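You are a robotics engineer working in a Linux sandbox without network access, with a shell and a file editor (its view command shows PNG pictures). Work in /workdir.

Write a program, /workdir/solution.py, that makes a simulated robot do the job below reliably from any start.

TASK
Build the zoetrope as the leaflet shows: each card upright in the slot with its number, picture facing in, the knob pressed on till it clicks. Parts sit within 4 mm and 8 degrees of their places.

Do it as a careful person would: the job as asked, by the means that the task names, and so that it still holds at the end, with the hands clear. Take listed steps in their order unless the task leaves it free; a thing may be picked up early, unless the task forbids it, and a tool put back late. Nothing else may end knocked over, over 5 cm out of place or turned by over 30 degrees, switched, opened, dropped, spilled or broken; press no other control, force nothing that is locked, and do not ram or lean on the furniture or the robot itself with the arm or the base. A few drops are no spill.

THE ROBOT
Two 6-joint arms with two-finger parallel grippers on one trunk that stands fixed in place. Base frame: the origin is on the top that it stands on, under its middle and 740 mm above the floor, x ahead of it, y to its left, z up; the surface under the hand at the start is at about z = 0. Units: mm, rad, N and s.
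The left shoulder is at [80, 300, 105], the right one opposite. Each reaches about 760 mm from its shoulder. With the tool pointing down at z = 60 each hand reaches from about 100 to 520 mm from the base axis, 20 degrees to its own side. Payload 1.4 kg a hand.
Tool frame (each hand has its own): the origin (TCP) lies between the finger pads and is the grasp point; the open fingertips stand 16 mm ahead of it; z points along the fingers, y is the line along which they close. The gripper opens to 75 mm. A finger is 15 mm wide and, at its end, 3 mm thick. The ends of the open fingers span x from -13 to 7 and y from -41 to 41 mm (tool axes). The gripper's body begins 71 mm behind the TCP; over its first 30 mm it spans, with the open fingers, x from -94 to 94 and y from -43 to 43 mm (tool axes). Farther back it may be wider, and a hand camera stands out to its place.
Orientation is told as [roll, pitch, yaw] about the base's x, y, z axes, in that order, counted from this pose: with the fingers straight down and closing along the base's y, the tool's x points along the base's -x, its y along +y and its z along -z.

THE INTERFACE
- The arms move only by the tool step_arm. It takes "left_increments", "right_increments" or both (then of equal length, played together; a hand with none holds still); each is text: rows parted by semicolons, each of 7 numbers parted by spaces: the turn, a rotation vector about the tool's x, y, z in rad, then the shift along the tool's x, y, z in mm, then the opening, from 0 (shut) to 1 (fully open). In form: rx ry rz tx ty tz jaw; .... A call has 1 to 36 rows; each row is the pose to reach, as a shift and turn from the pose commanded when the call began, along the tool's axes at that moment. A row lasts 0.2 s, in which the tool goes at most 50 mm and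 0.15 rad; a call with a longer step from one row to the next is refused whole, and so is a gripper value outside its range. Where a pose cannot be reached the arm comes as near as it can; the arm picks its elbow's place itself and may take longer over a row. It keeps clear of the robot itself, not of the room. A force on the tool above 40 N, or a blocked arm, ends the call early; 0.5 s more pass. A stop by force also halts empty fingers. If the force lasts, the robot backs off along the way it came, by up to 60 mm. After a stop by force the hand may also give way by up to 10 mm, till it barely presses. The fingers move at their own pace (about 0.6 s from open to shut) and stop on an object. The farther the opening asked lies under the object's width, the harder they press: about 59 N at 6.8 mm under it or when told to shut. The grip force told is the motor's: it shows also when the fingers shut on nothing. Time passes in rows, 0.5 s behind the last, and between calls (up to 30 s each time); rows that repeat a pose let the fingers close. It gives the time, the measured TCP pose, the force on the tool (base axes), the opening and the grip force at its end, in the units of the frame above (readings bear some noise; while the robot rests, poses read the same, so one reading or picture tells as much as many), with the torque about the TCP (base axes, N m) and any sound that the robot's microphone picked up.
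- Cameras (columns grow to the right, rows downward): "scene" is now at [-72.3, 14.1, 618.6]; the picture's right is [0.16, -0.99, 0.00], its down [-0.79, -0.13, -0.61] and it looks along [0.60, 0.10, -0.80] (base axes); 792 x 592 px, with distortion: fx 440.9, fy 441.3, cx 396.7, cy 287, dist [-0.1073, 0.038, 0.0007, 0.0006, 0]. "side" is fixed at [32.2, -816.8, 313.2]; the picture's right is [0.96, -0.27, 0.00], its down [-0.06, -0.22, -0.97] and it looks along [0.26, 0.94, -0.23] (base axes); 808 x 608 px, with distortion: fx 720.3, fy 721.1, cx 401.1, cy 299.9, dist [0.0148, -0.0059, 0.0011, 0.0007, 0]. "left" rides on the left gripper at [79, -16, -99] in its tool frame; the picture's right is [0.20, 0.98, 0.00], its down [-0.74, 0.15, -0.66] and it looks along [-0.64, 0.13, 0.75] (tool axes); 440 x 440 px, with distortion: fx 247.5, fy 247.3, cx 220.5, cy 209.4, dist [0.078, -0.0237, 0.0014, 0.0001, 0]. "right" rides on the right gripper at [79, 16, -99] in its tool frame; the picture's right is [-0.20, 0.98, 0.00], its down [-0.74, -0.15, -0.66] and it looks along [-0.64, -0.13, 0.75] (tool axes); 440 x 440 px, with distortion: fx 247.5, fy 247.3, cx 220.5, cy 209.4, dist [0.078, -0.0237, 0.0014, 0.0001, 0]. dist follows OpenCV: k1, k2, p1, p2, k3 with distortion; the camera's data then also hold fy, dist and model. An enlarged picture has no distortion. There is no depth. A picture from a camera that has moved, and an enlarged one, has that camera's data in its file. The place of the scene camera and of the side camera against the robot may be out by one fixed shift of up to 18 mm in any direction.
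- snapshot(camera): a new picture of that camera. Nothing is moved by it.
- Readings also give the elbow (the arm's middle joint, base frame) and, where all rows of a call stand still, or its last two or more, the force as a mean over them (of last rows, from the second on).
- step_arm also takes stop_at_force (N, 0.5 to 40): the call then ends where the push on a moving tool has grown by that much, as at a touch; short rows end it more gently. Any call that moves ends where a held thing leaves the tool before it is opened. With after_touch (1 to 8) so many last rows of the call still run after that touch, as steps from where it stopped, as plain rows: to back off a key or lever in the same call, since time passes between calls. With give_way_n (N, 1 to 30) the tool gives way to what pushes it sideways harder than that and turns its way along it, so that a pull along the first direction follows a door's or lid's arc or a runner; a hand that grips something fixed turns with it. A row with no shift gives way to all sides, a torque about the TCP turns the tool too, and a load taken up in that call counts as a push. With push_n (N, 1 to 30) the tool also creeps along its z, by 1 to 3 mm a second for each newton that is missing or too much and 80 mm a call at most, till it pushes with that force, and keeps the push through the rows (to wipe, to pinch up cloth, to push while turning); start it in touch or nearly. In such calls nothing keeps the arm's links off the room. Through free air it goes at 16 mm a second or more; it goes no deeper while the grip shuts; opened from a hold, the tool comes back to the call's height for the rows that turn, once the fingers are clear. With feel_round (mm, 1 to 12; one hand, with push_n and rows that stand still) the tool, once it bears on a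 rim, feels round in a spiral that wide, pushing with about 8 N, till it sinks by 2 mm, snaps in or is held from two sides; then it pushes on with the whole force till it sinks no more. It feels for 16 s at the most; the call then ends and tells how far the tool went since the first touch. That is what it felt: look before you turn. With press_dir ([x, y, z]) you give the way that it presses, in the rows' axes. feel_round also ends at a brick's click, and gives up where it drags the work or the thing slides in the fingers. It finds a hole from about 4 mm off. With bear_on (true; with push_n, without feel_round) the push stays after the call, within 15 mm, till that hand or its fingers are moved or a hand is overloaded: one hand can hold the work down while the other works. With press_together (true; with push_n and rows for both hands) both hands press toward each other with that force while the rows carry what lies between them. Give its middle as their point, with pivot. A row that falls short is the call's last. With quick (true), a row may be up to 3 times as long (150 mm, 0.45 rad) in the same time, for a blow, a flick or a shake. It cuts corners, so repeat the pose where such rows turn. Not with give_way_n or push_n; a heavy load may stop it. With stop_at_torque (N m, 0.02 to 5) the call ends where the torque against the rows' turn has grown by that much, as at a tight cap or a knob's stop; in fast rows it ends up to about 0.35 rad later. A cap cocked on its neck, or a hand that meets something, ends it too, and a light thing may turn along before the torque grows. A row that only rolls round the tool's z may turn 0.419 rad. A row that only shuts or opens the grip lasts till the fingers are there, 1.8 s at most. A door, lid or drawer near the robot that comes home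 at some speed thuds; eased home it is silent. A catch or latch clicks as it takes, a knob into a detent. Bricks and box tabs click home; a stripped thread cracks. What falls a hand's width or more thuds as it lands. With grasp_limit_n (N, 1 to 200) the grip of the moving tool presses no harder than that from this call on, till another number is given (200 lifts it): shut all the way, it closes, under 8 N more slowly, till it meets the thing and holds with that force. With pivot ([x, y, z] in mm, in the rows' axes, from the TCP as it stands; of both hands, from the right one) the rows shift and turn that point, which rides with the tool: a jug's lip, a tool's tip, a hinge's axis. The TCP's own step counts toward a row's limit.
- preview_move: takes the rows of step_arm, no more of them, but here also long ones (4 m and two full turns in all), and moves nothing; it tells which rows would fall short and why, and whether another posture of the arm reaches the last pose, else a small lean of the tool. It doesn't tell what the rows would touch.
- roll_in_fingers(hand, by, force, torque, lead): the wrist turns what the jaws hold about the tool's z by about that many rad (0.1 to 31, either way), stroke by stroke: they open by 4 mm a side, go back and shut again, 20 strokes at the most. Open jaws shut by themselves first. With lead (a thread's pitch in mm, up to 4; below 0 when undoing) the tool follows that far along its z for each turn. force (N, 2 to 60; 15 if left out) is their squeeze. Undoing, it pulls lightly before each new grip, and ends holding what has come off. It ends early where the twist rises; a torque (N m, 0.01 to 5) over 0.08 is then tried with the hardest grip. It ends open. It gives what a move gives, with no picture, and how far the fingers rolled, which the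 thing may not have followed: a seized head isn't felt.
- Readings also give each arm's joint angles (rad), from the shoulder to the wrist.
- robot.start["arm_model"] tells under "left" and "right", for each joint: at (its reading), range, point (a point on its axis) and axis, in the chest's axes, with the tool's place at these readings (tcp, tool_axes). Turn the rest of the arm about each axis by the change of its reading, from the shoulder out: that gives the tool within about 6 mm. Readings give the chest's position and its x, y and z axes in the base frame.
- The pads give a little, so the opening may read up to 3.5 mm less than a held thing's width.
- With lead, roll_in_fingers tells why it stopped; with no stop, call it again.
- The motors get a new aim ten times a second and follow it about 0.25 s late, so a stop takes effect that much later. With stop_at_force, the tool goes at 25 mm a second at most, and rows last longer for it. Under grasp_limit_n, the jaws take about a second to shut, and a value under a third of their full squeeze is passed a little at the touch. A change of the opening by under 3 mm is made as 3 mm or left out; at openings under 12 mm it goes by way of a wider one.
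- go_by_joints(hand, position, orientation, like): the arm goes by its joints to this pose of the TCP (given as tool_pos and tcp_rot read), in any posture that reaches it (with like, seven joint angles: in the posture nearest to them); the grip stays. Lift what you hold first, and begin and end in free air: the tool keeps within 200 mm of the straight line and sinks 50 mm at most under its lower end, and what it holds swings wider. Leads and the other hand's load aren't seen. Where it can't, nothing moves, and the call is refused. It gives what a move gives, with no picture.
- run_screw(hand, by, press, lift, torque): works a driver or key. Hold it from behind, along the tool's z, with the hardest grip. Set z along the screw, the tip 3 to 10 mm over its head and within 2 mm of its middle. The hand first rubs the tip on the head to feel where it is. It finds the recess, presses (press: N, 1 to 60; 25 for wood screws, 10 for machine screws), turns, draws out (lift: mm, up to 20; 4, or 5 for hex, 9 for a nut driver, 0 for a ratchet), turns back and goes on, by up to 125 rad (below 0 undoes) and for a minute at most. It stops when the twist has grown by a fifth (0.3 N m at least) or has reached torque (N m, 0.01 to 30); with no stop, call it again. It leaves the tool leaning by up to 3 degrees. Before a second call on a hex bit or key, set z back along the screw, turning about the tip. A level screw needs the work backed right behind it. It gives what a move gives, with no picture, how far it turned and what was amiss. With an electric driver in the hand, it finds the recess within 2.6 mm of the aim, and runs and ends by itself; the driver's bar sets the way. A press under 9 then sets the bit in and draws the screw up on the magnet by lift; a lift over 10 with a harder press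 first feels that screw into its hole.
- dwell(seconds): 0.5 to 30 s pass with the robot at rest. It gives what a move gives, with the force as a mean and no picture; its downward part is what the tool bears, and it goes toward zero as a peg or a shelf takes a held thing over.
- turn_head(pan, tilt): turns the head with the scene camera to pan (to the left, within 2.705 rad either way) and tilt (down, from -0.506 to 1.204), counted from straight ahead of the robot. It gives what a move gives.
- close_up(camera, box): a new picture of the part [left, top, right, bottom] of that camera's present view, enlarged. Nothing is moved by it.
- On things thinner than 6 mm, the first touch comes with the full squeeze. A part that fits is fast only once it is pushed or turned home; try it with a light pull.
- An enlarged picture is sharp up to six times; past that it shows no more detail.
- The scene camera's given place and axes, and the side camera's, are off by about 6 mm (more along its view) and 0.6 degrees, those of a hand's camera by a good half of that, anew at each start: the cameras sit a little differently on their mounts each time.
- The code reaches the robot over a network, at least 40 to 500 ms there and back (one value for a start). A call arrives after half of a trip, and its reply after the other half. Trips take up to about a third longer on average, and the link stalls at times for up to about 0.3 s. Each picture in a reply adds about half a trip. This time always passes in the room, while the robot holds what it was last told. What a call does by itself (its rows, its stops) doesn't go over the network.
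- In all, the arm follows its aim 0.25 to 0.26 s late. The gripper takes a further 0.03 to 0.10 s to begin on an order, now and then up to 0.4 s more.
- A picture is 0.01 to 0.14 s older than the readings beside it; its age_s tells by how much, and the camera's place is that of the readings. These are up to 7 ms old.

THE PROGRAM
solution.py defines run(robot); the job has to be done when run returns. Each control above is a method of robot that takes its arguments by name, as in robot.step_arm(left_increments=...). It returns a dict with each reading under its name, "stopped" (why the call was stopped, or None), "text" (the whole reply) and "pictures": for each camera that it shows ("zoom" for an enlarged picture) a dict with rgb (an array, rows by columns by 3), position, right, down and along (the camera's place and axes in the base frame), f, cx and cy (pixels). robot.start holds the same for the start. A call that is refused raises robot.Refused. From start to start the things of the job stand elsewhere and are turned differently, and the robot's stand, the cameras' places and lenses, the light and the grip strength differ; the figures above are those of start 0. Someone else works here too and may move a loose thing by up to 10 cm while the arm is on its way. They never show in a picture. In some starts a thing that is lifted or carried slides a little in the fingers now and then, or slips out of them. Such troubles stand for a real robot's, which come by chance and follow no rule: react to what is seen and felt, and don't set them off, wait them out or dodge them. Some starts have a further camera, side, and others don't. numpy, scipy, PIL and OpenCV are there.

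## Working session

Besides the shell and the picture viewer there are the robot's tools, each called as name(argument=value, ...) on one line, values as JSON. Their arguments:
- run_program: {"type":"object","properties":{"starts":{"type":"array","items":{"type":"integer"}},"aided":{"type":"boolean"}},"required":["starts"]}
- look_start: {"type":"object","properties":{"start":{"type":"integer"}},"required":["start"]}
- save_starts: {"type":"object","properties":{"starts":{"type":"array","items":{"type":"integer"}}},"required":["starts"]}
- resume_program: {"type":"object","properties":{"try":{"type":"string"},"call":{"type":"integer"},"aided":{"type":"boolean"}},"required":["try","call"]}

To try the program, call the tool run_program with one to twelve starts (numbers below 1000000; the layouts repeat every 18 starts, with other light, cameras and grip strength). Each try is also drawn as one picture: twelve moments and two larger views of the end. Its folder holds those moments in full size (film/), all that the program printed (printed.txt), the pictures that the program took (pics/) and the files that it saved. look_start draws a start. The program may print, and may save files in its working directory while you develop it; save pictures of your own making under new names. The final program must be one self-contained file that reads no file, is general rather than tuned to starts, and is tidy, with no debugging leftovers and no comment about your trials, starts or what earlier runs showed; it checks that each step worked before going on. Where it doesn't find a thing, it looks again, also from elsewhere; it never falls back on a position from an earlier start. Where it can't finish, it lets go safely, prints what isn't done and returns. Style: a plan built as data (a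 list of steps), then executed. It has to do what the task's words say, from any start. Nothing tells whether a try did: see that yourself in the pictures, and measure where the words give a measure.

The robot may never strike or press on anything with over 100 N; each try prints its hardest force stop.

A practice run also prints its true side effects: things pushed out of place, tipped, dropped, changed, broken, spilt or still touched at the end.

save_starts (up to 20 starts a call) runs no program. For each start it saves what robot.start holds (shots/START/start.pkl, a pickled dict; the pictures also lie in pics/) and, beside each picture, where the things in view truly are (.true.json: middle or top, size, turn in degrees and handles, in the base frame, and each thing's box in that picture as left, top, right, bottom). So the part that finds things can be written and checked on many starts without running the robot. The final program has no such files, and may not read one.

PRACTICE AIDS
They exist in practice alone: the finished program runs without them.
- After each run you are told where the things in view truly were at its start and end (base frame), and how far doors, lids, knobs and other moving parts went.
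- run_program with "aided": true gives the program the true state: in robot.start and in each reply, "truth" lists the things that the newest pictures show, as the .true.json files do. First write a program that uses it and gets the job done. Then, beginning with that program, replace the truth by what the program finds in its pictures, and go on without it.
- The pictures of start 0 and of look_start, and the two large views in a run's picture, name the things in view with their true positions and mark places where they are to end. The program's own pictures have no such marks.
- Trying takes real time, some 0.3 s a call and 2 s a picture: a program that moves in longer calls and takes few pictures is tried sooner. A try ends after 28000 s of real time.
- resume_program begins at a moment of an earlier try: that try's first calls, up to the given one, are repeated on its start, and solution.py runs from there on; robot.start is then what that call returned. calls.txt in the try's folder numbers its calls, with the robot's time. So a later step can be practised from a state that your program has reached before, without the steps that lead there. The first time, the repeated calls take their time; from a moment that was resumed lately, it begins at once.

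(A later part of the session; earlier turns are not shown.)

```bash
cd /workdir && cat src/g_eyes.py src/e_belief.py
```

```text
# ---------------------------------------------------------------- keeping known things in sight

class Eyes(Rig):
    """Takes pictures and corrects the belief by the outlines that they show."""

    def picture(self, camera, X=None, margin=0.0):
        """A new view, enlarged to hold the points X with a margin (mm) where that pays."""
        K, dist, size = self.lenses[camera]
        if X is not None:
            Y = apply(inv(self.at(camera + " camera")), X)
            depth = np.maximum(Y[:, 2:], 30)
            xy = np.clip(np.vstack([(Y[:, :2] + s * margin) / depth for s in (-1, 1)]), -1.1, 1.1)
            uv = cv2.projectPoints(np.insert(xy, 2, 1, axis=1), np.zeros(3), np.zeros(3), K, dist)[0][:, 0].clip(0, size)
            half = size * max(1 / 6, (np.ptp(uv, axis=0) / size).max()) / 2
            if half[0] < 0.45 * size[0]:
                middle = np.clip((uv.min(0) + uv.max(0)) / 2, half, size - half)
                box = [int(v) for v in (*(middle - half), *(middle + half))]
                return View(self.robot.close_up(camera=camera, box=box)["pictures"]["zoom"], camera)
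        return View(self.robot.snapshot(camera=camera)["pictures"][camera], camera)

    def screens(self, camera, name=None):
        """All that may hide a thing from a camera, or be mirrored in a glossy card, as (frame in the camera's, shape, margin)."""
        mirrored = (HOLDER, PARTS["disc"].shape) if name in CARDS and name in self.belief.shape and tilt(self.at(name)) < 0.6 else ()
        screens = [(T, body, 6.0 if body in mirrored else 1.0) for T, body in self.things((name, "board"))]
        for side in SIDES:
            hand, *rest = self.arm_bodies(side)
            screens += [(*hand, 1.0 if side in (camera, self.belief.parent.get(name)) else 4.0)] * (name != side)
            screens += [(*body, 4.0) for body in rest[2 * (side == camera):]]
        eye = inv(self.at(camera + " camera"))
        return [(eye @ T, body, grow) for T, body, grow in screens]

    def visibility(self, camera, name, shape):
        """A function that tells which points of a thing, at a pose in the camera's frame, nothing else hides."""
        screens = self.screens(camera, name)
        middles = np.array([apply(T, body.middle) for T, body, _ in screens])
        radii = np.array([body.radius + grow + shape.radius for _, body, grow in screens])

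        def visible(M, P):
            aim, seen = apply(M, shape.middle), np.ones(len(P), bool)
            apart = np.linalg.norm(middles - np.clip(middles @ aim / (aim @ aim), 0, 1)[:, None] * aim, axis=1)
            for T, body, grow in (screens[k] for k in np.flatnonzero(apart < radii)):
                X, eye = apply(inv(T) @ M, P), inv(T)[:3, 3]
                for solid in body.solids:
                    seen &= ~solid.hides(X, eye, grow)
            return seen
        return visible

    def in_view(self, view, name):
        """The share of a thing that a view should show."""
        M, shape = self.belief.between(view.camera + " camera", name)[0], self.belief.shape[name]
        return (view.shows(view.pixels(apply(M, shape.cloud))) & self.visibility(view.camera, name, shape)(M, shape.cloud)).mean()

    def facing(self, camera, name):
        """How squarely a camera sees a card's front or back, 0 to 1."""
        return abs(unit(self.belief.between(name, camera + " camera")[0][:3, 3] - PARTS[name].shape.middle)[0])

    def match(self, view, name, shape, guesses=(np.eye(4),), slack=0):
        """The best match of a thing's outline from some guessed moves of it, with that guess and the match's noise."""
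        M, J = self.belief.between(view.camera + " camera", name)
        visible, options = self.visibility(view.camera, name, shape), []

        def outline(pose):
            edges = shape.outline(inv(pose)[:3, 3])
            seen = visible(pose, edges[0])
            return [column[seen] for column in edges]

        for guess in guesses:
            eye, size = inv(M @ guess)[:3, 3], min(shape.radius, 80)
            far, A, rates = math.dist(eye, shape.middle), adjoint(pointing(shape.middle, eye)), adjoint(inv(guess)) @ J
            noise = A @ doubt_of(0.002 + 0.12 / size, (0.08 + far / 4000, 0.08 + far / 4000, 0.2 + 0.14 * far / size)) @ A.T
            found = match_outline(view, M @ guess, rates @ self.belief.P @ rates.T + noise + slack, outline)
            if found and found.count >= 16 and found.surprise < 40:
                options.append((found, guess, noise))
        return max(options, key=lambda option: option[0].merit, default=(None, None, None))

    def adopt(self, view, name, found, guess, noise, slack=0):
        self.belief.shift(name, guess, slack)
        self.belief.learn(self.belief.between(view.camera + " camera", name)[1], found.information, found.pull, noise)
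        if name in PARTS and self.belief.parent[name] in ("board", "disc"):
            self.keep_above_ground(name)

    def keep_above_ground(self, name):
        """Corrects a belief by which a part reaches into what it lies on."""
        cloud, T = PARTS[name].shape.cloud, self.at(name)
        depth = self.floor(apply(T, cloud), -6) - apply(T, cloud)[:, 2]
        if self.belief.parent[name] == "disc":
            x, y, z = apply(self.belief.place[name], cloud).T
            depth = np.where((np.abs(np.hypot(x, y) - NUMBER_RADIUS) < 5) & (z > 0), DISC_TOP - z, depth)
        if depth.max() > 1:
            rate = np.concatenate([np.cross(cloud[depth.argmax()], T[2, :3]), T[2, :3]])
            self.belief.learn(self.belief.between(self.belief.parent[name], name)[1], 4 * np.outer(rate, rate), 4 * rate * depth.max(), 0)

    def slippage(self, name):
        """The doubt that a slide between the pads leaves about a held part."""
        A = adjoint(inv(self.belief.place[name]) @ frame(None, PAD))
        return A @ doubt_of((0.02, 0.07, 0.02), (4, 0.4, 4)) @ A.T

    def leeway(self, name):
        """How a part may have moved unnoticed: some guesses, and the doubt about each."""
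        parent = self.belief.parent[name]
        if parent in SIDES:
            pads = inv(self.belief.place[name]) @ frame(None, PAD)
            return [pads @ frame(rot(EY * turn)) @ inv(pads) for turn in (0, -0.15, 0.15, -0.33, 0.33)], 1.5 * self.slippage(name)
        if parent == "stand":
            return [frame()], doubt_of((0.02, 0.02, 0.03), (0.5, 0.5, 8))
        if parent == "disc":
            return [frame(rot(EX * turn)) for turn in (0, -0.2, 0.2)], doubt_of(0.06, (1, 2, 5))
        return [frame()], doubt_of(0.05, (8, 8, 2))

    def sight(self, view, name, least=0.36, may_have_moved=True):
        """Corrects the belief by a thing's outline in a view. Gives how well that fits (0..1), and 0 if it isn't there."""
        shape = hand_shape(self.arms[name].width) if name in SIDES else self.belief.shape[name]
        found, guess, noise = self.match(view, name, shape)
        slack, others, contrast = 0, [], 0.75 if shape.pattern else 1.0
        if found and shape.pattern:
            turn, fit = pattern_turn(view, found.M, shape.pattern, self.visibility(view.camera, name, shape))
            turn = wrap(turn, PARTS[name].period)
            if fit > 0.5 and abs(turn) > 0.025:
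                others.append(([spun(turn + found.step[2])], doubt_of((0, 0, 0.03), 0), 0.0))
        if name in CARDS:
            telling = not found or self.facing(view.camera, name) > 0.2
        else:
            telling = self.belief.parent[name] not in SIDES.keys() - {view.camera}
        fits = found and found.score > 0.7 * contrast and found.surprise < 14
        if name in PARTS and name != "stand" and may_have_moved and telling and not fits:
            others.append((*self.leeway(name), 0.1))
        for guesses, doubt, lead in others:
            second, *rest = self.match(view, name, shape, guesses, doubt)
            plain = second and second.count > (70 if name in CARDS else 40) and second.closure > 0.45
            if plain and second.merit - lead > max(0.4, found.merit if found else 0):
                found, (guess, noise), slack = second, rest, doubt
        if not found or found.score - 0.008 * max(found.surprise - 14, 0) < least * contrast:
            return 0.0
        self.adopt(view, name, found, guess, noise, slack)
        return found.score

    def view_of(self, camera, *names, frame_by=None):
        X = points_of((self.at(name), self.belief.shape[name]) for name in names) if frame_by is None else frame_by
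        return self.picture(camera, X, 8 + 3 * max(self.belief.deviation(camera + " camera", name) for name in names))

    def look(self, camera, *names, frame_by=None):
        """Takes one picture of some things and gives the names of those that it shows."""
        view = self.view_of(camera, *names, frame_by=frame_by)
        return [name for name in names if self.sight(view, name)]

    def take_bearings(self, camera):
        """A wide view, in which the camera has checked its own place by known things."""
        view = self.picture(camera)
        marks = [name for name in ("ring", "disc", *CARDS) if camera in SIDES and name in self.belief.shape and not self.holder(name)]
        marks = ["stand", "board"] + [name for name in marks if self.in_view(view, name) > 0.6][:4]
        for name in sorted(marks, key=lambda name: self.belief.parent.get(name) != "stand"):
            if name in self.belief.shape:
                self.sight(view, name, 0.6)
        return view


# ---------------------------------------------------------------- what is known of where things are

def doubt_of(turn, shift):
    """A pose's covariance from the deviations of its turn (rad) and shift (mm), each one number or three."""
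    return np.diag(np.concatenate([np.broadcast_to(turn, 3), np.broadcast_to(shift, 3)]).astype(float) ** 2)


class Belief:
    """A tree of frames with one joint covariance of their errors (a Kalman filter).

    An arm is the chain foot, joints (with unknown offsets), wrist, hand. The hand's own link stands for play, and is
    forgotten as the arm moves.
    """
    PLAY, DRIFT = doubt_of(0.004, 0.7), doubt_of(0.007, 2.5)

    def __init__(self):
        self.parent, self.place, self.rows, self.shape = {}, {}, {}, {}
        self.joints, self.offsets = {}, {}
        self.P = np.zeros((0, 0))

    def put(self, name, parent, T, doubt=doubt_of(0, 0), shape=None):
        if name not in self.rows:
            self.rows[name] = slice(len(self.P), len(self.P) + 6)
            self.P = np.pad(self.P, (0, 6))
        self.P[self.rows[name]] = self.P[:, self.rows[name]] = 0
        self.parent[name], self.place[name] = parent, T
        self.loosen(name, doubt)
        if shape:
            self.shape[name] = shape

    def put_arm(self, side, q, mount):
        self.joints[side], self.offsets[side] = q, np.zeros(6)
        self.put(side + " foot", None, frame(None, FOOT[side]), doubt_of(0.008, 3))
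        self.put(side + " joints", side + " foot", None, doubt_of(0.02, 0.03))
        self.put(side + " wrist", side + " joints", frame(), doubt_of(0.03, 6))
        self.put(side, side + " wrist", frame(), self.PLAY)
        self.put(side + " camera", side, mount, doubt_of(0.005, (2.5, 2.5, 4.5)))

    def loosen(self, name, doubt):
        self.P[self.rows[name], self.rows[name]] += doubt

    def shift(self, name, move, doubt=0):
        """Moves a frame along its own axes."""
        rows, A = self.rows[name], adjoint(inv(move))
        self.place[name] = self.place[name] @ move
        self.P[rows] = A @ self.P[rows]
        self.P[:, rows] = self.P[:, rows] @ A.T
        self.loosen(name, doubt)

    def moved(self, side, q):
        way, self.joints[side] = norm(q - self.joints[side]), q
        kept = math.exp(-way / 0.12)
        self.P[self.rows[side]] *= kept
        self.P[:, self.rows[side]] *= kept
        self.place[side] = blend(frame(), self.place[side], kept)
        self.loosen(side, self.PLAY * (1 - kept ** 2))
        self.loosen(side + " wrist", self.DRIFT * min(way, 1.5) * min(3 * way, 1))

    def link(self, name):
        if self.place[name] is not None:
            return self.place[name]
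        side = name.split()[0]
        return frame(None, -FOOT[side]) @ forward(side, self.joints[side] + self.offsets[side])

    def at(self, name):
        return frame() if name is None else self.at(self.parent[name]) @ self.link(name)

    def rates(self, name):
        """How a frame moves, in its own axes, with each error of the state."""
        if name is None:
            return np.zeros((6, len(self.P)))
        J, own = adjoint(inv(self.link(name))) @ self.rates(self.parent[name]), np.eye(6)
        if self.place[name] is None:
            side = name.split()[0]
            q = self.joints[side] + self.offsets[side]
            steps = [inv(forward(side, q)) @ forward(side, q + 1e-5 * axis) for axis in own]
            own = np.array([[S[2, 1], S[0, 2], S[1, 0], *S[:3, 3]] for S in steps]).T / 1e-5
        J[:, self.rows[name]] += own
        return J

    def between(self, base, name):
        T = inv(self.at(base)) @ self.at(name)
        return T, self.rates(name) - adjoint(inv(T)) @ self.rates(base)

    def deviation(self, base, name):
        """How far (mm) a frame's origin may well be from where it is thought to be against another."""
        J = self.between(base, name)[1][3:]
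        return math.sqrt(max(np.linalg.eigvalsh(J @ self.P @ J.T)[-1], 0))

    def attach(self, name, parent):
        self.place[name], J = self.between(parent, name)
        self.parent[name] = parent
        self.P[self.rows[name]] = J @ self.P
        self.P[:, self.rows[name]] = self.P @ J.T

    def learn(self, J, information, pull, noise):
        gain = self.P @ J.T @ np.linalg.inv(np.eye(6) + information @ (J @ self.P @ J.T + noise))
        self.P = self.P - gain @ information @ (J @ self.P)
        self.P = (self.P + self.P.T) / 2
        change = gain @ pull
        for name, rows in self.rows.items():
            if self.place[name] is None:
                self.offsets[name.split()[0]] += change[rows]
            else:
                self.place[name] = self.place[name] @ twisted(change[rows])

    def joints_for(self, side, T):
        """The joint readings at which a hand truly is at T, or None."""
        tool = self.place[side + " wrist"] @ self.place[side]
        q = inverse(side, frame(None, FOOT[side]) @ inv(self.place[side + " foot"]) @ T @ inv(tool))
        return None if q is None else q - self.offsets[side]
```

View /workdir/v/m.png

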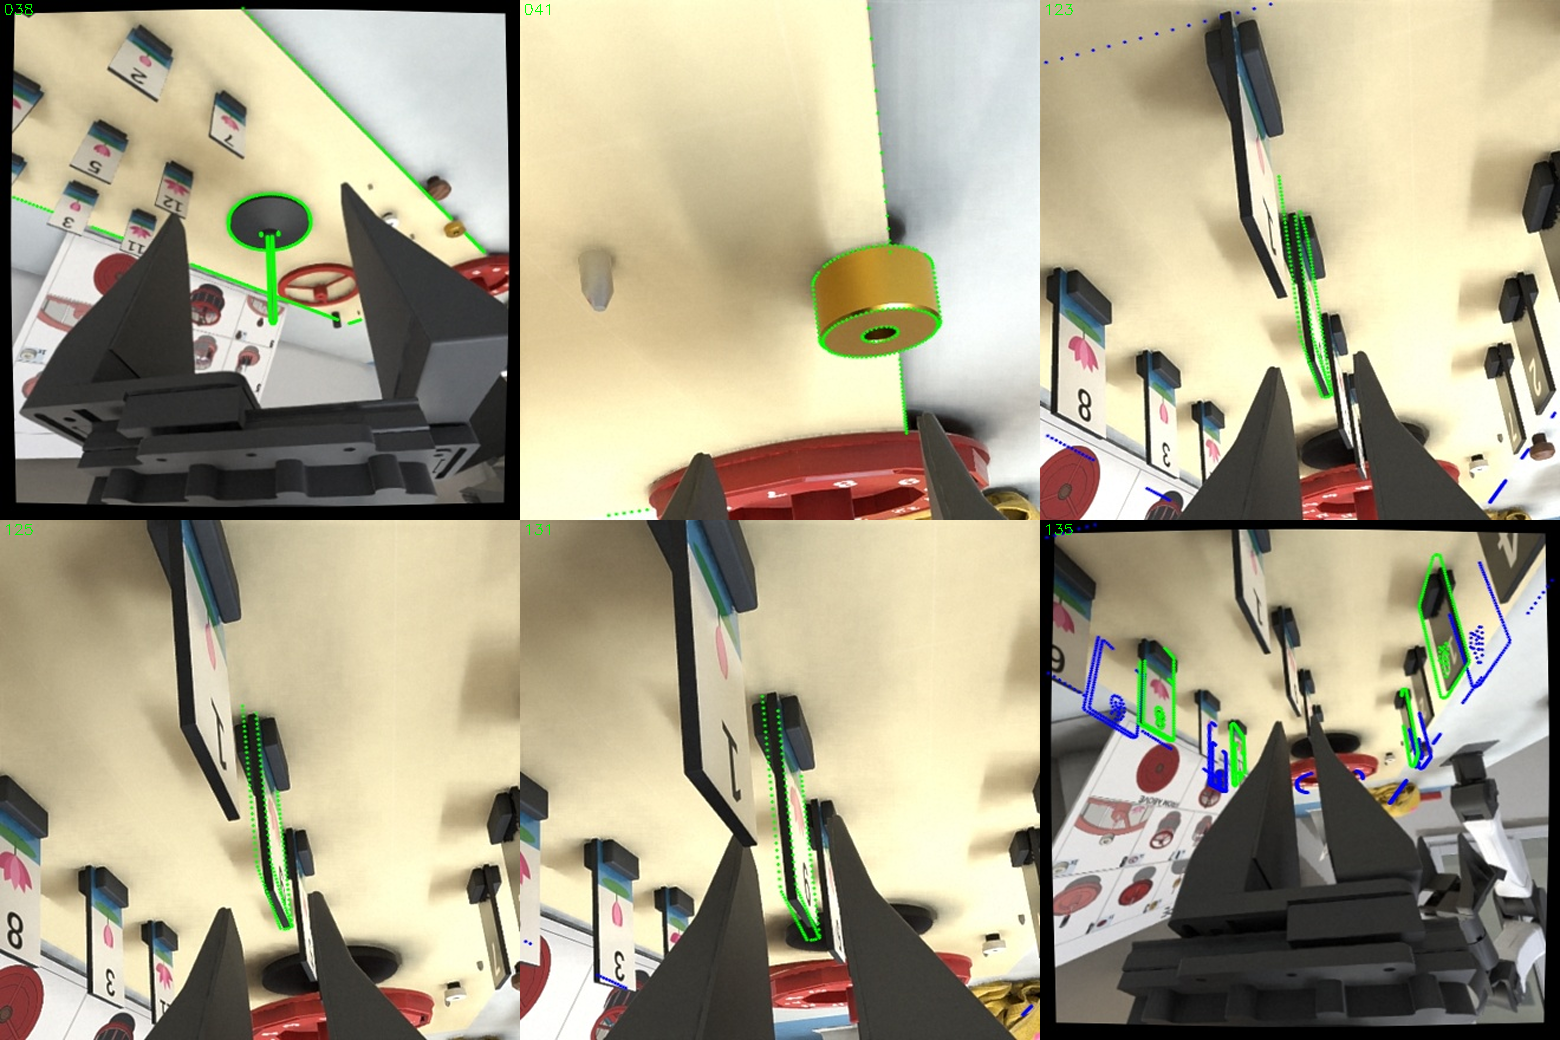

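```bash
cd /workdir && cat src/i_job.py | head -420
```

```text
# ---------------------------------------------------------------- taking and putting down

LIGHT_GRIP, GRIP_FORCE, FULL_GRIP = 8, 40, 200


class Handler(Planner):
    """Picks parts up and lets them go, and gets back to a safe state after trouble."""

    def lose(self, name, why):
        side = self.holder(name)
        if side:
            self.arms[side].held = None
            self.belief.attach(name, "board")
        self.belief.shape.pop(name, None)
        self.last_seen[name] = self.at(name)[:3, 3]
        raise Trouble(f"the {name} {why}")

    def miss(self, name, why):
        """Gives up on a part's place, unless it is in a hand, where `recover` checks on it."""
        if self.holder(name):
            raise Trouble(f"the {name} {why}")
        self.lose(name, why)

    def rise(self, side, height, **options):
        """Lifts a hand, and at least far enough for it and its load to be off the spindle."""
        held = self.arms[side].held
        spindle = self.spindle_over(self.at(held)[:3, 3] if held else apply(self.at(side), PAD))
        self.line(side, raised(self.at(side), max(height, spindle + 14)), **options)

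    def stand_by(self, side, busy):
        self.watch_from(other(side), apply(self.at("stand"), EZ * 110), busy)

    def reach_round(self, grasp, seen_by):
        """Brings the open fingers round a part, by sight. False if the part isn't there."""
        name, side, fingers = grasp.name, grasp.side, hand_shape(grasp.opening)
        _, across, ahead = (self.at(name) @ grasp.tool)[:3, :3].T
        away = -ahead if self.holder(name) else unit(EZ - across[2] * across)

        def over(height):
            T = self.at(name) @ grasp.tool
            return frame(None, away * (height + np.clip(0.7 - self.headroom([(T, fingers)]), 0, 2.5))) @ T

        pads = apply(over(0), PAD)
        body = apply(self.at(name), np.vstack([circle(PARTS[name].width / 2, z) for z in (0, PARTS[name].height)]))
        clear = max(((body - pads) @ away).max(), self.spindle_over(pads)) + 11
        self.travel(side, over(clear + 18), grasp.opening)
        idle = max(self.reply[side + "_ft_force"][2], 0)
        for stage in range(5):
            if name not in self.look(side, *seen_by, frame_by=None if "disc" in seen_by else apply(self.at(name), PARTS[name].shape.cloud)):
                return False
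            miss = (np.abs(apply(inv(self.at(side)) @ over(0), PAD) - PAD) / (2.0, 1.5, 3.0 if grasp.width == CARD_THICK else 1.3)).max()
            last = stage == 4 or self.reply[side + "_ft_force"][2] > idle + 9
            if miss < 1 + 1.5 * last:
                return True
            if last or self.headroom([(over(0), fingers)]) < -1:
                raise Trouble(f"the fingers don't get round the {name} that way")
            if stage:
                self.line(side, over(0), pace=12 if miss > 5 else 5, free=False)
            elif self.belief.deviation(side, name) < 2.5:
                self.line(side, over(clear), over(0), pace=14, free=False)
            else:
                self.line(side, over(clear), pace=14)

    def reach_for(self, grasp):
        name = grasp.name
        if not self.reach_round(grasp, ["disc", name] if self.belief.parent[name] == "disc" else [name, "board"]):
            self.miss(name, "is not where it was")

    def take(self, grasp):
        """Shuts a hand on a part."""
        name, side, belief = grasp.name, grasp.side, self.belief
        self.reach_for(grasp)
        for press in (2, 0.5, -1):
            if grasp.by_edges:
                self.line(side, raised(self.at(name) @ grasp.tool, -press), pace=3, free=False, rest=2)
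            self.grip(side, 0, grasp_limit_n=LIGHT_GRIP if grasp.by_edges else GRIP_FORCE)
            if self.arms[side].width < grasp.width + 0.5:
                break
        if abs(self.arms[side].width + 1.2 - grasp.width) > min(3, grasp.width / 2):
            self.miss(name, "was missed")
        giver, self.arms[side].held, self.arms[side].held_width = self.holder(name), name, grasp.width
        belief.attach(name, side)
        belief.loosen(name, doubt_of(0.04, 1.0) * (6 if grasp.by_edges else 1))
        if giver:
            self.open_hand(giver)

    def pick(self, name, grasp):
        side = grasp.side
        if grasp.turned_over:
            self.belief.shift(name, other_way_up(name))
        self.failed_grasps.append((side, self.at(name) @ grasp.tool))
        self.stand_by(side, [raised(T, rise) @ grasp.tool for T, rise in ((self.at(name), 0), (self.at(name), 60), (grasp.goal, 100), (grasp.goal, 0))])
        self.take(grasp)
        low = self.at(side)
        self.rise(side, 30, pace=14, free=False, rest=0)
        self.check_hold(side)
        if grasp.width != CARD_THICK and not self.look(side, name):
            self.line(side, raised(low, 2), pace=10, free=False)
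            self.lose(name, "doesn't show in the fingers")
        self.failed_grasps.pop()
        self.spare_room = SPARE_ROOM

    def drag(self, grasp):
        """Draws a part along under the fingertips; where it ends has to be seen afresh."""
        name, side = grasp.name, grasp.side
        shift = (grasp.goal - self.at(name))[:3, 3]
        self.failed_grasps.append((side, self.at(name) @ grasp.tool))
        self.park(other(side))
        self.reach_for(grasp)
        start = raised(self.at(name) @ grasp.tool, -4)
        self.last_seen[name] = self.at(name)[:3, 3] + shift
        if name in CARDS:
            tip, foot = (apply(self.at(name), X)[:, 2].min() for X in (apply(grasp.tool, FINGERTIP), ANY_CARD.cloud))
            shift[2] -= min(tip - foot - CARD_THICK, 7)
        self.line(side, start, frame(None, shift) @ start, pace=4, free=False)
        self.rise(side, 45, pace=14, free=False)

    def pick_or_drag(self, name, grasp):
        """Picks a part up, unless there is no grasp or only an awkward one and it can be drawn into the open."""
        awkward = not grasp or grasp.cost > (17 if name in CARDS else 27)
        drag = awkward and self.belief.parent[name] != "stand" and self.choose_drag(name)
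        if drag:
            self.drag(drag)
        elif grasp:
            self.pick(name, grasp)
        else:
            self.last_seen[name], self.spare_room = self.at(name)[:3, 3], self.spare_room - 3
            self.withdraw()
            raise Trouble(f"the {name} lies where no hand can take it")

    def hand_over(self, name, cases):
        """Passes a part to the other hand, which takes it by its top. If that can't be, it is laid in the open to be taken anew."""
        giver, grasp = self.holder(name), self.meeting(name, cases)
        if not grasp:
            return self.set_aside(giver)
        self.park(grasp.side)
        self.travel(giver, self.hand_for(giver, grasp.goal))
        self.belief.loosen(name, self.slippage(name))
        for camera in (giver, "scene"):
            self.look(camera, name)
        self.failed_grasps.append((grasp.side, self.at(name) @ grasp.tool))
        self.take(grasp)
        self.failed_grasps.pop()
        self.line(giver, self.at(giver) @ BACK, pace=14, free=False)
        self.check_hold(grasp.side)
        self.park(giver)

    def check_hold(self, side):
        arm = self.arms[side]
        if arm.width < 0.6 * arm.held_width - 0.8:
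            self.lose(arm.held, "is not in the fingers")

    def hand_for(self, side, goal):
        return goal @ inv(self.belief.place[self.arms[side].held])

    def carry(self, side, *goals, **options):
        self.line(side, *(self.hand_for(side, goal) for goal in goals), **options)

    def open_hand(self, side):
        self.arms[side].held = None
        self.grip(side, min(self.arms[side].width + 13, FULL_OPENING))

    def let_go(self, side, parent, T, doubt):
        self.belief.put(self.arms[side].held, parent, T, doubt)
        self.open_hand(side)
        self.rise(side, 30, pace=20, rest=1, free=False)

    def put_down(self, side, goal):
        name = self.arms[side].held
        self.travel(side, self.hand_for(side, raised(goal, 28)))
        self.check_hold(side)
        self.sight(self.take_bearings(side), name, 0.5)
        self.look("scene", name)
        self.carry(side, raised(goal, 14), raised(goal, -1 - min(self.belief.deviation("board", name), 4)), pace=7, free=False)
        self.let_go(side, "board", inv(self.at("board")) @ goal, doubt_of(0.03, 4))
        if not self.look(side, name):
            self.lose(name, "didn't stay where it was put")

    def set_aside(self, side):
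        """Puts a held part down on a free spot, in the way that it rests best."""
        name = self.arms[side].held
        hanging = DOWN @ self.belief.place[name][:3, :3]
        resting = [rot(EY * s * math.pi / 2) for s in (-1, 1)] if name in CARDS else [np.eye(3)]
        for R, spot in product((*resting, hanging), self.free_spots(name)):
            grasp = self.choose(name, self.lying_at(name, spot, R))
            if grasp:
                return self.put_down(side, grasp.goal)
        raise Trouble(f"there is no room to put the {name} down")

    def fetch(self, name, goals):
        """Gets a part into a hand in a way that suits one of the goals, and gives that grasp."""
        for _ in range(6):
            if name in self.last_seen:
                self.find(name)
            side, grasp = self.holder(name), self.choose(name, goals)
            if not side:
                detour = not grasp and self.detour(name, goals)
                self.pick_or_drag(name, grasp or detour or self.choose_any(name))
                if self.holder(name) and grasp:
                    return grasp
                if self.holder(name) and detour:
                    self.put_down(detour.side, detour.goal)
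            elif grasp:
                return grasp
            elif self.arms[side].held_width == STEM:
                places = [goals] + [self.lying_at(name, spot) for spot in self.free_spots(name)]
                self.hand_over(name, [(place, None, self.rater([name])) for place in places])
            else:
                self.set_aside(side)
        raise Trouble(f"the {name} won't lie so that it can be taken")

    def recover(self):
        """Opens empty fingers and draws back a hand that is among the things, so that a step can begin again."""
        for side in sorted(SIDES, key=lambda side: bool(self.arms[side].held)):
            arm = self.arms[side]
            with suppress(Trouble):
                if arm.held:
                    self.check_hold(side)
            with suppress(Trouble, self.robot.Refused):
                if not arm.held and arm.jaw == 0:
                    self.open_hand(side)
                self.ease_off(side)
                if math.dist(*(self.at(hand)[:3, 3] for hand in SIDES)) < 80:
                    self.line(side, self.at(side) @ BACK, pace=14, free=False)
                elif self.room(side, self.belief.joints[side], self.obstacles([arm.held]), arm.width) < 25:
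                    self.rise(side, 35, pace=14, free=False)
            with suppress(self.robot.Refused):
                if not arm.in_step:
                    self.take_aim(side)

    def free_hands(self):
        for side in SIDES:
            if self.arms[side].held:
                self.set_aside(side)

    def withdraw(self):
        for side in sorted(SIDES, key=lambda side: -self.at(side)[2, 3]):
            with suppress(Trouble):
                self.park(side)
        for side in SIDES:
            self.park(side)


# ---------------------------------------------------------------- the steps

MOUTH = DISC_TOP - SLOT_FLOOR
IN_SLOT, ON_SEAT = doubt_of((0.04, 0.04, 0.02), (0.3, 1.2, 1.0)), doubt_of((0.01, 0.01, 0.05), (0.3, 0.3, 2.5))


def landmarks(name, wide=True):
    """What a part's place is gauged against. The largest comes first, since a small thing is easily mistaken."""
    marks = ["disc"] if name in CARDS else ["stand", *STACK[2 - (wide and name == "ring"):STACK.index(name)]]
    return sorted(marks, key=lambda mark: -PARTS[mark].patch)


class Builder(Handler):
    """The steps of the job. Each checks its result, and can be run again after trouble."""

    def __init__(self, robot):
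        super().__init__(robot)
        self.disturbed = set()

    def wake(self):
        """Clears the view, and finds how each hand's camera sits by its own fingers."""
        for side, arm in self.arms.items():
            self.take_aim(side, 40)
            for jaw in (FULL_OPENING, 16):
                if jaw != arm.jaw:
                    self.park(side, jaw=jaw)
                self.sight(self.picture(side, apply(self.at(side), hand_shape(arm.width).rows[:, :3]), 10), side, 0.45)

    def calibrate(self):
        """Ties each arm to the board by a look at the stand."""
        point, cloud = apply(self.at("stand"), EZ * 110), self.obstacles(["board"])

        def cost(side, T):
            return self.strain(side, T, FULL_OPENING, cloud) + max(130 - T[2, 3], 0) + 250 / math.dist(T[:3, 3], point)

        for side in SIDES:
            self.travel_to_best(self.viewpoints([side], point, (-0.6, 0, 0.6), (0.45, 0.6), (270, 330, 400, 470)), cost)
            if "stand" not in self.look(side, "stand", "board"):
                raise Trouble(f"the {side} camera doesn't see the stand")

    def find_parts(self):
        chart = self.chart("scene")
        for name in ("disc", "ring", "collar", "sleeve", "knob", "washer"):
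            if name not in self.belief.shape:
                self.find(name, chart)
                chart = self.chart("scene") if PARTS[name].patch > 50 else chart

    def misfit(self, name, goal):
        """How far a part's foot is off a goal, in the goal's axes."""
        return (inv(goal) @ self.at(name))[:3, 3]

    def fell_into_place(self, name, parent, T, doubt):
        """Whether a part that went missing over its place is seen in it."""
        if name not in self.last_seen or math.dist(self.last_seen[name][:2], (self.at(parent) @ T)[:2, 3]) > 10:
            return False
        self.belief.put(name, parent, T, doubt, PARTS[name].shape)
        for camera in CAMERAS:
            view = self.view_of(camera, parent, name)
            if max(self.sight(view, mark) for mark in landmarks(name)) and self.sight(view, name, 0.65):
                del self.last_seen[name]
                return True
        del self.belief.shape[name]
        return False

    # The parts on the spindle

    def on_spindle(self, turn, height, aside=0.0):
        return self.at("stand") @ frame(rot(EZ * turn), EZ * height + aside)

    def seat_of(self, name):
        return raised(spun(bearing(self.belief.between("stand", name)[0][:3, 0])), PARTS[name].seat)

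    def gauge(self, name, side, wide=False):
        """Where a part's foot is against the stand's, seen from two or three sides."""
        X = apply(self.at(name), PARTS[name].shape.cloud * ((0.4, 0.4, 1) if name == "ring" else 1))
        X = np.vstack([X, apply(self.at("stand"), np.outer((0 if name == "disc" else 90, SPINDLE_TIP), EZ))])
        things, seen = (*landmarks(name, wide), name), False
        for camera in (other(side), "scene", side) if name == "ring" else (side, other(side), "scene"):
            if seen and self.belief.deviation("stand", name) < 0.45 + 0.5 * wide:
                break
            view = self.view_of(camera, *things, frame_by=None if wide else X)
            for thing in things:
                fit = self.sight(view, thing)
                astray = SIDES.keys() & ({self.holder(name)} - {camera} if thing == name else {camera})
                if not fit and astray and thing == "ring" and self.in_view(view, thing) > 0.25:
                    self.belief.loosen(astray.pop() + " wrist", 2 * Belief.DRIFT)
                    fit = self.sight(view, thing, 0.55)
            seen |= bool(fit)
        if not seen:
            self.miss(name, "is not to be seen at the spindle")
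        return self.misfit(name, self.at("stand"))

    def lower_onto_spindle(self, name):
        """Fetches a part and takes it down the spindle as far as the hand has room. Gives that hand."""
        part = PARTS[name]
        spokes = bearing(self.belief.place["disc"][:3, 0]) + np.arange(3) * part.period
        turns = spokes if name == "ring" else [bearing(turn[:3, 0]) for turn in ROUND]
        grasp = self.fetch(name, [self.on_spindle(turn, part.seat) for turn in turns])
        side, turn, entry = grasp.side, bearing((inv(self.at("stand")) @ grasp.goal)[:3, 0]), SPINDLE_TIP - part.recess
        self.travel(side, self.hand_for(side, self.on_spindle(turn, SPINDLE_TIP + 20)))
        self.stand_by(side, [self.hand_for(side, grasp.goal)])
        self.check_hold(side)
        self.belief.loosen(name, doubt_of(0.02, 0.5))
        self.gauge(name, side, wide=True)
        inside, aside = max(entry - 10, part.seat + 3), np.zeros(3)
        for attempt in range(5):
            for _ in range(4):
                self.carry(side, self.on_spindle(turn, entry + 3, aside), pace=7, rest=2)
                if norm((self.gauge(name, side) - aside)[:2]) < 1.0:
                    break
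            self.carry(side, self.on_spindle(turn, inside, aside), pace=3.5, free=False, rest=1 + 2 * bool(attempt), press=min(attempt, 2) * 1.5)
            off = self.gauge(name, side)
            if norm(off[:2]) > 5:
                raise Trouble(f"the {name} slid past the spindle")
            if off[2] < max(entry - 5, inside + 3):
                break
            aside = -1.5 * unit(off * (1, 1, 0)) if attempt == 1 else rot(EZ * 2 * math.pi / 3) @ aside
        else:
            raise Trouble(f"the {name} doesn't go on the spindle")
        low = max(part.seat + 3, SPINDLE_TIP - free_length(name, inv(self.belief.place[name])))
        if inside - low > 45:
            self.carry(side, self.on_spindle(turn, low + 25), pace=14, free=False, rest=1)
            self.gauge(name, side)
        self.carry(side, self.on_spindle(turn, low), pace=8, free=False)
        return side

    def seated(self, name):
        """Whether a part on the spindle is down on its seat all round."""
        for camera in sorted(SIDES, key=lambda side: math.dist(self.at(side)[:2, 3], self.at(name)[:2, 3])):
            height = self.gauge(name, camera, wide=True)[2] - PARTS[name].seat
            if -5 < height < 2.8 - tilt(self.belief.place[name]) * PARTS[name].patch / 2:
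                return True
            for part in STACK[2:STACK.index(name)] + [name]:
                self.belief.loosen(part, ON_SEAT)
        return False

    def check_seat(self, name):
        if not self.seated(name):
            raise Trouble(f"the {name} is not down on its seat")

    def thread(self, name):
        if not self.fell_into_place(name, "stand", self.seat_of(name), ON_SEAT):
            side = self.lower_onto_spindle(name)
            self.let_go(side, "stand", self.seat_of(name), ON_SEAT)
        self.check_seat(name)

    def clicked(self):
        return "snap" in self.heard or "click" in self.heard

    def bear_down(self, side, name):
        """Presses a part ever harder, till it clicks or the hand slides on it, and eases off."""
        home = raised(self.at(side), PARTS[name].seat - self.misfit(name, self.at("stand"))[2])
        q = self.belief.joints_for(side, home)
        with suppress(Trouble):
            for press in np.arange(2, 15, 1.5):
                force, sunk = norm(self.reply[side + "_ft_force"]), home[2, 3] - self.at(side)[2, 3]
                if not self.clicked() and force < 33 and sunk < 3 + force / 5:
                    self.drive(side, [q], free=False, press=press, start=q)
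        with suppress(Trouble):
            self.line(side, raised(self.at(side), 1.5), free=False)
        self.belief.loosen("stand", doubt_of((0, 0, 0.03), (1.5, 1.5, 0)))

    def press_top(self, name):
        pose, top = self.at(name), EZ * PARTS[name].height
        grasp = self.choose_touch(name, (grasp for side in self.empty_hands() for grasp in presses_on(name, side, pose, [top])))
        self.failed_grasps.append((grasp.side, pose @ grasp.tool))
        self.stand_by(grasp.side, [pose @ grasp.tool])
        self.reach_for(grasp)
        self.bear_down(grasp.side, name)
        self.rise(grasp.side, 30, pace=14, free=False)

    def press_on(self, name):
        """Presses a part on as it is held, and if it slides in the fingers before it clicks, from above."""
        loose = self.belief.parent[name] != "stand" or name in self.last_seen
        if loose and not self.fell_into_place(name, "stand", raised(self.seat_of(name), 3), ON_SEAT):
```

```bash
cd /workdir && sed -n 420,700p src/i_job.py
```

```text
        if loose and not self.fell_into_place(name, "stand", raised(self.seat_of(name), 3), ON_SEAT):
            self.heard = ""
            side = self.lower_onto_spindle(name)
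            self.grip(side, 0, grasp_limit_n=FULL_GRIP)
            self.bear_down(side, name)
            self.let_go(side, "stand", raised(self.seat_of(name), 3 * (not self.clicked())), ON_SEAT)
        if not self.clicked():
            self.press_top(name)
        self.check_seat(name)
        if not self.clicked():
            raise Trouble(f"the {name} didn't click")

    # The cards

    def cards_in_disc(self):
        off = {name: inv(SLOTS[name]) @ self.belief.place[name] for name in CARDS if self.belief.parent[name] == "disc"}
        return [name for name, T in off.items() if name not in self.last_seen and T.diagonal().min() > 0.75 and norm(T[:3, 3]) < 15]

    def turn_disc(self, angle):
        """Turns the disc by its hub."""
        for _ in range(6):
            if abs(angle) < 0.14:
                return
            stroke, rate = angle / math.ceil(abs(angle) / 2.2), self.rater([arm.held for arm in self.arms.values()])
            grasps = [Grasp("disc", side, turn @ grip_frame(30, lean)) for side, lean, turn in product(self.empty_hands(), LEANS[3:12], ROUND)]
            for stroke in (stroke, stroke / 2, stroke / 4):
                grasp = cheapest(replace(g, cost=sum(rate(g, self.at("disc") @ spun(a), 95) for a in (0, stroke))) for g in grasps)
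                if grasp and grasp.cost < 14:
                    break
            if not grasp:
                break
            side, tool = grasp.side, grasp.tool
            self.stand_by(side, [self.at("disc") @ spun(a) @ tool for a in (0, stroke, stroke / 2)])
            if not self.reach_round(grasp, ["disc", "sleeve"]):
                break
            self.grip(side, 0, grasp_limit_n=15)
            start = self.belief.place["disc"]
            self.line(side, *(self.at("disc") @ spun(a) @ tool for a in np.linspace(0, stroke, 12)[1:]), pace=38, free=False, rest=2)
            self.grip(side, grasp.opening)
            self.belief.shift("disc", spun(stroke), doubt_of((0.003, 0.003, 0.06), 0))
            self.look(side, "disc", "sleeve")
            self.line(side, raised(self.at("disc") @ tool, 85), pace=25, rest=1, free=False)
            self.look(side, "disc", "sleeve")
            angle = wrap(angle - bearing((inv(start) @ self.belief.place["disc"])[:3, 0]))
        raise Trouble("the disc can't be turned")

    def bring_slot_round(self, name):
        """Turns the disc, unless a card goes in easily as it stands, so that it and the next few do. False if no turn helps."""
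        count, grasp = len(ROUND), self.choose(name, [self.slot(name)])
        if grasp and grasp.cost < 8:
            return True
        grasps = [self.choose(name, *case) for case in self.turnings(name)]
        costs = np.array([grasp.cost if grasp else math.inf for grasp in grasps])
        easy = costs < costs.min() + 2.0
        if easy.any() and costs[0] > costs.min() + 3.5:
            def run_of(k):
                following = [(k - 2 * step) % count for step in range(min(4, len(CARDS) - CARDS.index(name)))]
                return np.cumprod(easy[following]).sum() - 0.02 * np.minimum(costs[following], 20).sum() - 0.02 * min(k, count - k)
            self.turn_disc(wrap(max(range(count), key=run_of) * 2 * math.pi / count))
        return easy.any()

    def fetch_card(self, name):
        """Gets a card into a hand by its top, and its slot within that hand's reach."""
        for _ in range(8):
            if name in self.last_seen:
                self.find(name)
            held = self.holder(name) and Grasp(name, self.holder(name), inv(self.belief.place[name]))
            if not (held and (held.by_edges or apply(held.tool, PAD)[2] < 35)) and self.bring_slot_round(name):
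                break
            if held:
                self.hand_over(name, self.turnings(name))
            else:
                self.pick_or_drag(name, self.choose_any(name))
        else:
            raise Trouble(f"the {name} can't be got hold of")
        grasp = self.choose(name, [self.slot(name)])
        if not grasp:
            raise Trouble(f"the slot of the {name} is out of reach")
        if self.holder(name):
            self.stand_by(grasp.side, [raised(grasp.goal, rise) @ grasp.tool for rise in (100, 0)])
        else:
            self.pick(name, grasp)
        return grasp.side

    def see_cards(self, names, spin, least_facing=0.2):
        """Looks at the disc and some cards with every camera, those that face a card first. Gives the cards that are plainly missing."""
        self.belief.loosen("disc", doubt_of((0.002, 0.002, spin), 0))
        views = [self.view_of(camera, "disc", *names) for camera in CAMERAS]
        views, missing = [view for view in views if self.sight(view, "disc")], []
        for name in names:
            worth = {view: self.facing(view.camera, name) * self.in_view(view, name) ** 2 for view in views}
            useful, fit = [view for view in views if self.facing(view.camera, name) >= least_facing], 0.0
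            for view in sorted(useful, key=worth.get, reverse=True):
                fit = max(fit, self.sight(view, name, 0.45, may_have_moved=fit < 0.7))
            if not fit and any(self.in_view(view, name) > 0.6 for view in useful):
                missing.append(name)
        return missing

    def insert(self, name):
        self.disturbed |= {card for card in CARDS if math.dist(SLOTS[card][:3, 3], SLOTS[name][:3, 3]) < 2.5 * CARD_WIDTH}
        side, belief = self.fetch_card(name), self.belief

        def near(out, up):
            return self.slot(name) @ frame(None, (out, 0, up))

        def gauge(spin):
            self.check_hold(side)
            belief.loosen(name, 0.05 * self.slippage(name))
            self.see_cards([name], spin)
            return self.misfit(name, self.slot(name))

        self.travel(side, self.hand_for(side, near(24, MOUTH + 20)))
        self.stand_by(side, [self.hand_for(side, near(0, 0))])
        self.check_hold(side)
        belief.loosen(name, self.slippage(name))
        if self.see_cards([name], 0.02, 0):
            raise Trouble(f"the {name} is not to be seen at its slot")
        way = [near(7, MOUTH + 4)]
        for _ in range(3):
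            for _ in range(5):
                self.carry(side, *way, near(0, MOUTH + 2.5), pace=7, rest=2)
                off = gauge(0.01)[:2]
                way = [near(off[0], MOUTH + 4)] if norm(off) > 4.5 else []
                if norm(off) > 12 or (np.abs(off) < (1.2, 0.9)).all():
                    break
            if way:
                raise Trouble(f"the {name} is not over its slot")
            self.carry(side, near(0, 0.5), pace=2.5, free=False, rest=1)
            height = gauge(0.04)[2]
            if 4 < height < MOUTH - 2:
                self.carry(side, near(0, 0.5), pace=2.5, free=False, rest=3, press=1)
                height = gauge(0.04)[2]
            if height < 4:
                return self.let_go(side, "disc", SLOTS[name], IN_SLOT)
            way = [raised(self.at(name), 3)]
        raise Trouble(f"the {name} doesn't go into its slot")

    def skew(self, name):
        """How far a card in the disc is from standing right, as a share of what will pass."""
        corners = block([0], (-CARD_WIDTH / 2, CARD_WIDTH / 2), (0, CARD_HEIGHT))
        return np.abs((apply(inv(SLOTS[name]) @ self.belief.place[name], corners) - corners) / (6.0, 3.4, 3.0)).max()

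    def suspects(self, names):
        """Those of some cards that seem askew in their slots, and those that seem to be gone."""
        for name in names:
            self.belief.put(name, "disc", SLOTS[name], IN_SLOT)
        missing = self.see_cards(names, 0.03) if names else []
        return [name for name in names if self.skew(name) > 1], missing

    def askew_cards(self):
        """Looks at the cards that a hand has been near, and from close by at any that seem wrong. Gives those that are askew."""
        askew, missing = self.suspects([name for name in self.cards_in_disc() if name in self.disturbed])
        self.disturbed = {*askew, *missing}
        for name in askew + missing:
            with suppress(Trouble):
                self.go_to_see(name)
            askew, missing = self.suspects([name])
            if missing:
                self.lose(name, "is not in its slot")
            if not askew:
                self.disturbed.remove(name)
        return sorted(self.disturbed)

    def room_over_slot(self, name):
        others = [apply(self.belief.place[card], PARTS[card].shape.cloud) for card in self.cards_in_disc() if card != name]
        return min((gap([(SLOTS[name], PARTS[name].shape)], cloud, 1.0) for cloud in others), default=1.0)

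    def stand_cards(self, *names):
        """Stands some cards in their slots, and stands up again any that are pushed askew."""
        for _ in range(len(names) + 4):
            for name in names:
                self.fell_into_place(name, "disc", SLOTS[name], IN_SLOT)
            wrong = self.askew_cards() + [name for name in names if name not in self.cards_in_disc()]
            if not wrong:
                return
            self.insert(max(wrong, key=lambda name: (self.room_over_slot(name), bool(self.holder(name)))))
        raise Trouble("the cards don't stay upright")

    def tip_back(self, name):
        """Pushes the top of a card that leans outward till it is upright."""
        grasp = self.choose_touch(name, (grasp for side in self.empty_hands() for grasp in nudges_of(name, side)))
        side = grasp.side
        self.failed_grasps.append((side, self.at("disc") @ grasp.tool))
        self.stand_by(side, [self.at("disc") @ grasp.tool])
        if not self.reach_round(grasp, ["disc"]):
            raise Trouble(f"the disc is not to be seen from over the {name}")
        start = self.at("disc") @ grasp.tool
        self.line(side, frame(None, -(NUDGE + 1) * self.slot(name)[:3, 0]) @ start, pace=2, free=False, rest=2)
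        self.line(side, start, raised(start, 35), pace=10, free=False, rest=1)
        self.failed_grasps.pop()

    def check_cards(self):
        """Sees that all cards are in their slots and that none leans outward, where the ring would land on it."""
        for _ in range(6):
            for side in sorted(SIDES, key=lambda side: -math.dist(self.at(side)[:2, 3], self.at("stand")[:2, 3])):
                self.stand_by(side, [self.at(side)])
            self.disturbed = set(CARDS)
            if self.askew_cards() or self.cards_in_disc() != CARDS:
                self.stand_cards(*CARDS)
                continue
            leaning = [name for name in CARDS if (inv(SLOTS[name]) @ self.belief.place[name])[0, 2] > 0.032]
            if not leaning:
                return
            for name in leaning:
                self.tip_back(name)
        raise Trouble("the cards don't stay upright")

    def cap_cards(self, name):
        """Puts the ring over the cards' tops. If they have held it up, it is laid aside while they are seen to again."""
        if name in self.last_seen and not self.fell_into_place(name, "stand", self.seat_of(name), ON_SEAT):
            self.find(name)
        if self.belief.parent[name] == "stand" and self.seated(name):
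            return
        if math.dist(self.at(name)[:2, 3], self.at("stand")[:2, 3]) < PARTS[name].patch:
            self.disturbed = set(CARDS)
            self.fetch(name, [self.on_spindle(bearing(turn[:3, 0]), PARTS[name].seat) for turn in ROUND])
        if self.disturbed:
            self.free_hands()
            self.check_cards()
        self.thread(name)

    def check_whole(self):
        self.disturbed = set(CARDS)
        wrong = self.askew_cards()
        wrong += [name for name in ("disc", "ring", "knob") if abs(self.gauge(name, "left", wide=True)[2] - PARTS[name].seat) > 3]
        if wrong:
            raise Trouble(f"out of place: {', '.join(wrong)}")


# ---------------------------------------------------------------- the plan

@dataclass(frozen=True)
class Step:
    aim: str
    action: callable
    arguments: tuple = ()
    attempts: int = 8
    made_up_later: bool = False


PLAN = [
    Step("clear the view and check the hands' cameras", Builder.wake),
    Step("find the stand and the board", Builder.find_board),
    Step("find and read the cards", Builder.find_cards),
    Step("find the other parts", Builder.find_parts),
    Step("look at the stand with each hand", Builder.calibrate),
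    *(Step(f"put the {name} on the spindle", Builder.thread, (name,)) for name in ("collar", "disc", "sleeve")),
    *(Step(f"stand {name} in its slot", Builder.stand_cards, (name,), attempts=5, made_up_later=True) for name in CARDS),
    Step("see that all the cards stand upright in their slots", Builder.check_cards),
    Step("put the ring over the cards", Builder.cap_cards, ("ring",)),
    Step("put the washer on the spindle", Builder.thread, ("washer",)),
    Step("press the knob on till it clicks", Builder.press_on, ("knob",)),
    Step("check the finished zoetrope", Builder.check_whole, attempts=2),
]
LET_GO = Step("put down what the hands hold", Builder.free_hands, attempts=4)
WITHDRAW = Step("take the hands clear", Builder.withdraw, attempts=4)


def carry_out(builder, step):
    for _ in range(step.attempts):
        try:
            step.action(builder, *step.arguments)
            return True
        except Exception as trouble:        # whatever went wrong, the hands have to get to a safe state
            print(f"{step.aim}: {trouble}")
            builder.recover()
    return False


def run(robot):
    builder = Builder(robot)
    for k, step in enumerate(PLAN):
        if not carry_out(builder, step):
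            carry_out(builder, LET_GO)
            if not step.made_up_later:
                print("Not done: " + "; ".join(step.aim for step in PLAN[k:]))
                break
    carry_out(builder, WITHDRAW)
```

```bash
cd /workdir && grep -n "^def \|^class " src/c_fit.py && sed -n '/^def match_outline/,/^def pattern_turn/p' src/c_fit.py && cat off.py
```

```text
3:def twisted(step):
7:def adjoint(T):
15:def pixel_rates(view, M, P):
26:class Match:
42:def settle_outline(view, M, cov, outline, step, doubt):
71:def match_outline(view, M, cov, outline, tries=3):
91:def pattern_turn(view, M, pattern, visible):
def match_outline(view, M, cov, outline, tries=3):
    """Finds a part expected at M, give or take `cov`; `outline` gives its visible edges for a pose."""
    P, D, O, cues = outline(M)
    if len(P) < 8:
        return None
    Y, uv, n = image_edges(view, M, P, D, O)
    near = view.shows(uv, -40) & (Y[:, 2] > 30)
    if near.sum() < 8:
        return None
    rates = pixel_rates(view, M, P[near])
    mean = rates.mean(0)
    spread = mean @ cov @ mean.T
    gain = cov @ mean.T @ np.linalg.inv(spread + 0.25 * np.eye(2))
    J = np.einsum("ni,nij->nj", n[near], rates)
    slack = math.sqrt(max(np.mean(dots(J @ (cov - gain @ mean @ cov), J)), 0))
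    shifts, cell = likely_shifts(view, uv[near], n[near], cues[near], spread, min(slack, 0.04 * np.ptp(uv[near], axis=0).max()), tries)
    found = [settle_outline(view, M, cov, outline, gain @ shift, max(1.5, cell, slack)) for shift in shifts]
    return max(filter(None, found), key=lambda m: m.merit, default=None)


def pattern_turn(view, M, pattern, visible):
# offline harness: exec final.py + helpers to rebuild a Builder from a dbg pickle
import os, sys, pickle, time, glob, json
exec(open('/workdir/final.py').read())
np.set_printoptions(precision=1, suppress=True, linewidth=220)
def shape_named(n):
    return PARTS[n].shape if n in PARTS else dict(board=BOARD, holder=HOLDER, peg=PEG, leaflet=LEAFLET).get(n.split()[0])
def show(T): return '%s r%s' % (T[:3, 3], np.degrees(rotvec(T[:3, :3])))
def from_state(st):
    s = Builder.__new__(Builder); s.belief = Belief(); s.arms = {k: Arm(k) for k in SIDES}; s.at = s.belief.at
    vars(s.belief).update(st['belief']); vars(s).update(st.get('rest', {}))
    for k, a in st['arms'].items(): vars(s.arms[k]).update(a)
    s.belief.shape = {n: shape_named(n) for n in st['shapes'] if shape_named(n)}
    s.spare_room = 4; s.variation = cycle((0, 0.13))
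    return s
def load(run, n):
    pic, cam, st = pickle.load(open('/workdir/runs/%s/dbg/%03d.pkl' % (run, n), 'rb'))
    pic = dict(pic, rgb=cv2.imdecode(pic['rgb'], 1))
    return from_state(st), View(pic, cam)
def draw(s, view, name, M, shape=None, img=None, col=(0, 255, 0)):
    shape = shape or s.belief.shape[name]
    img = view.rgb[..., ::-1].copy() if img is None else img
    e = shape.outline(inv(M)[:3, 3]); uv = image_edges(view, M, *e[:3])[1][s.visibility(view.camera, name, shape)(M, e[0])]
    for p in uv[view.shows(uv)]: cv2.circle(img, tuple(np.round(p * 8).astype(int)), 6, col, -1, cv2.LINE_AA, 3)
    return img
def sheet(imgs, cols, w, out):
    imgs = [cv2.resize(i, (w, int(w * i.shape[0] / i.shape[1])), interpolation=cv2.INTER_AREA) for i in imgs]
    h = max(i.shape[0] for i in imgs); rows = -(-len(imgs) // cols); S = np.zeros((rows * h, cols * w, 3), np.uint8)
    for k, i in enumerate(imgs): S[k // cols * h:k // cols * h + i.shape[0], k % cols * w:k % cols * w + w] = i
    cv2.imwrite(out, S)
```

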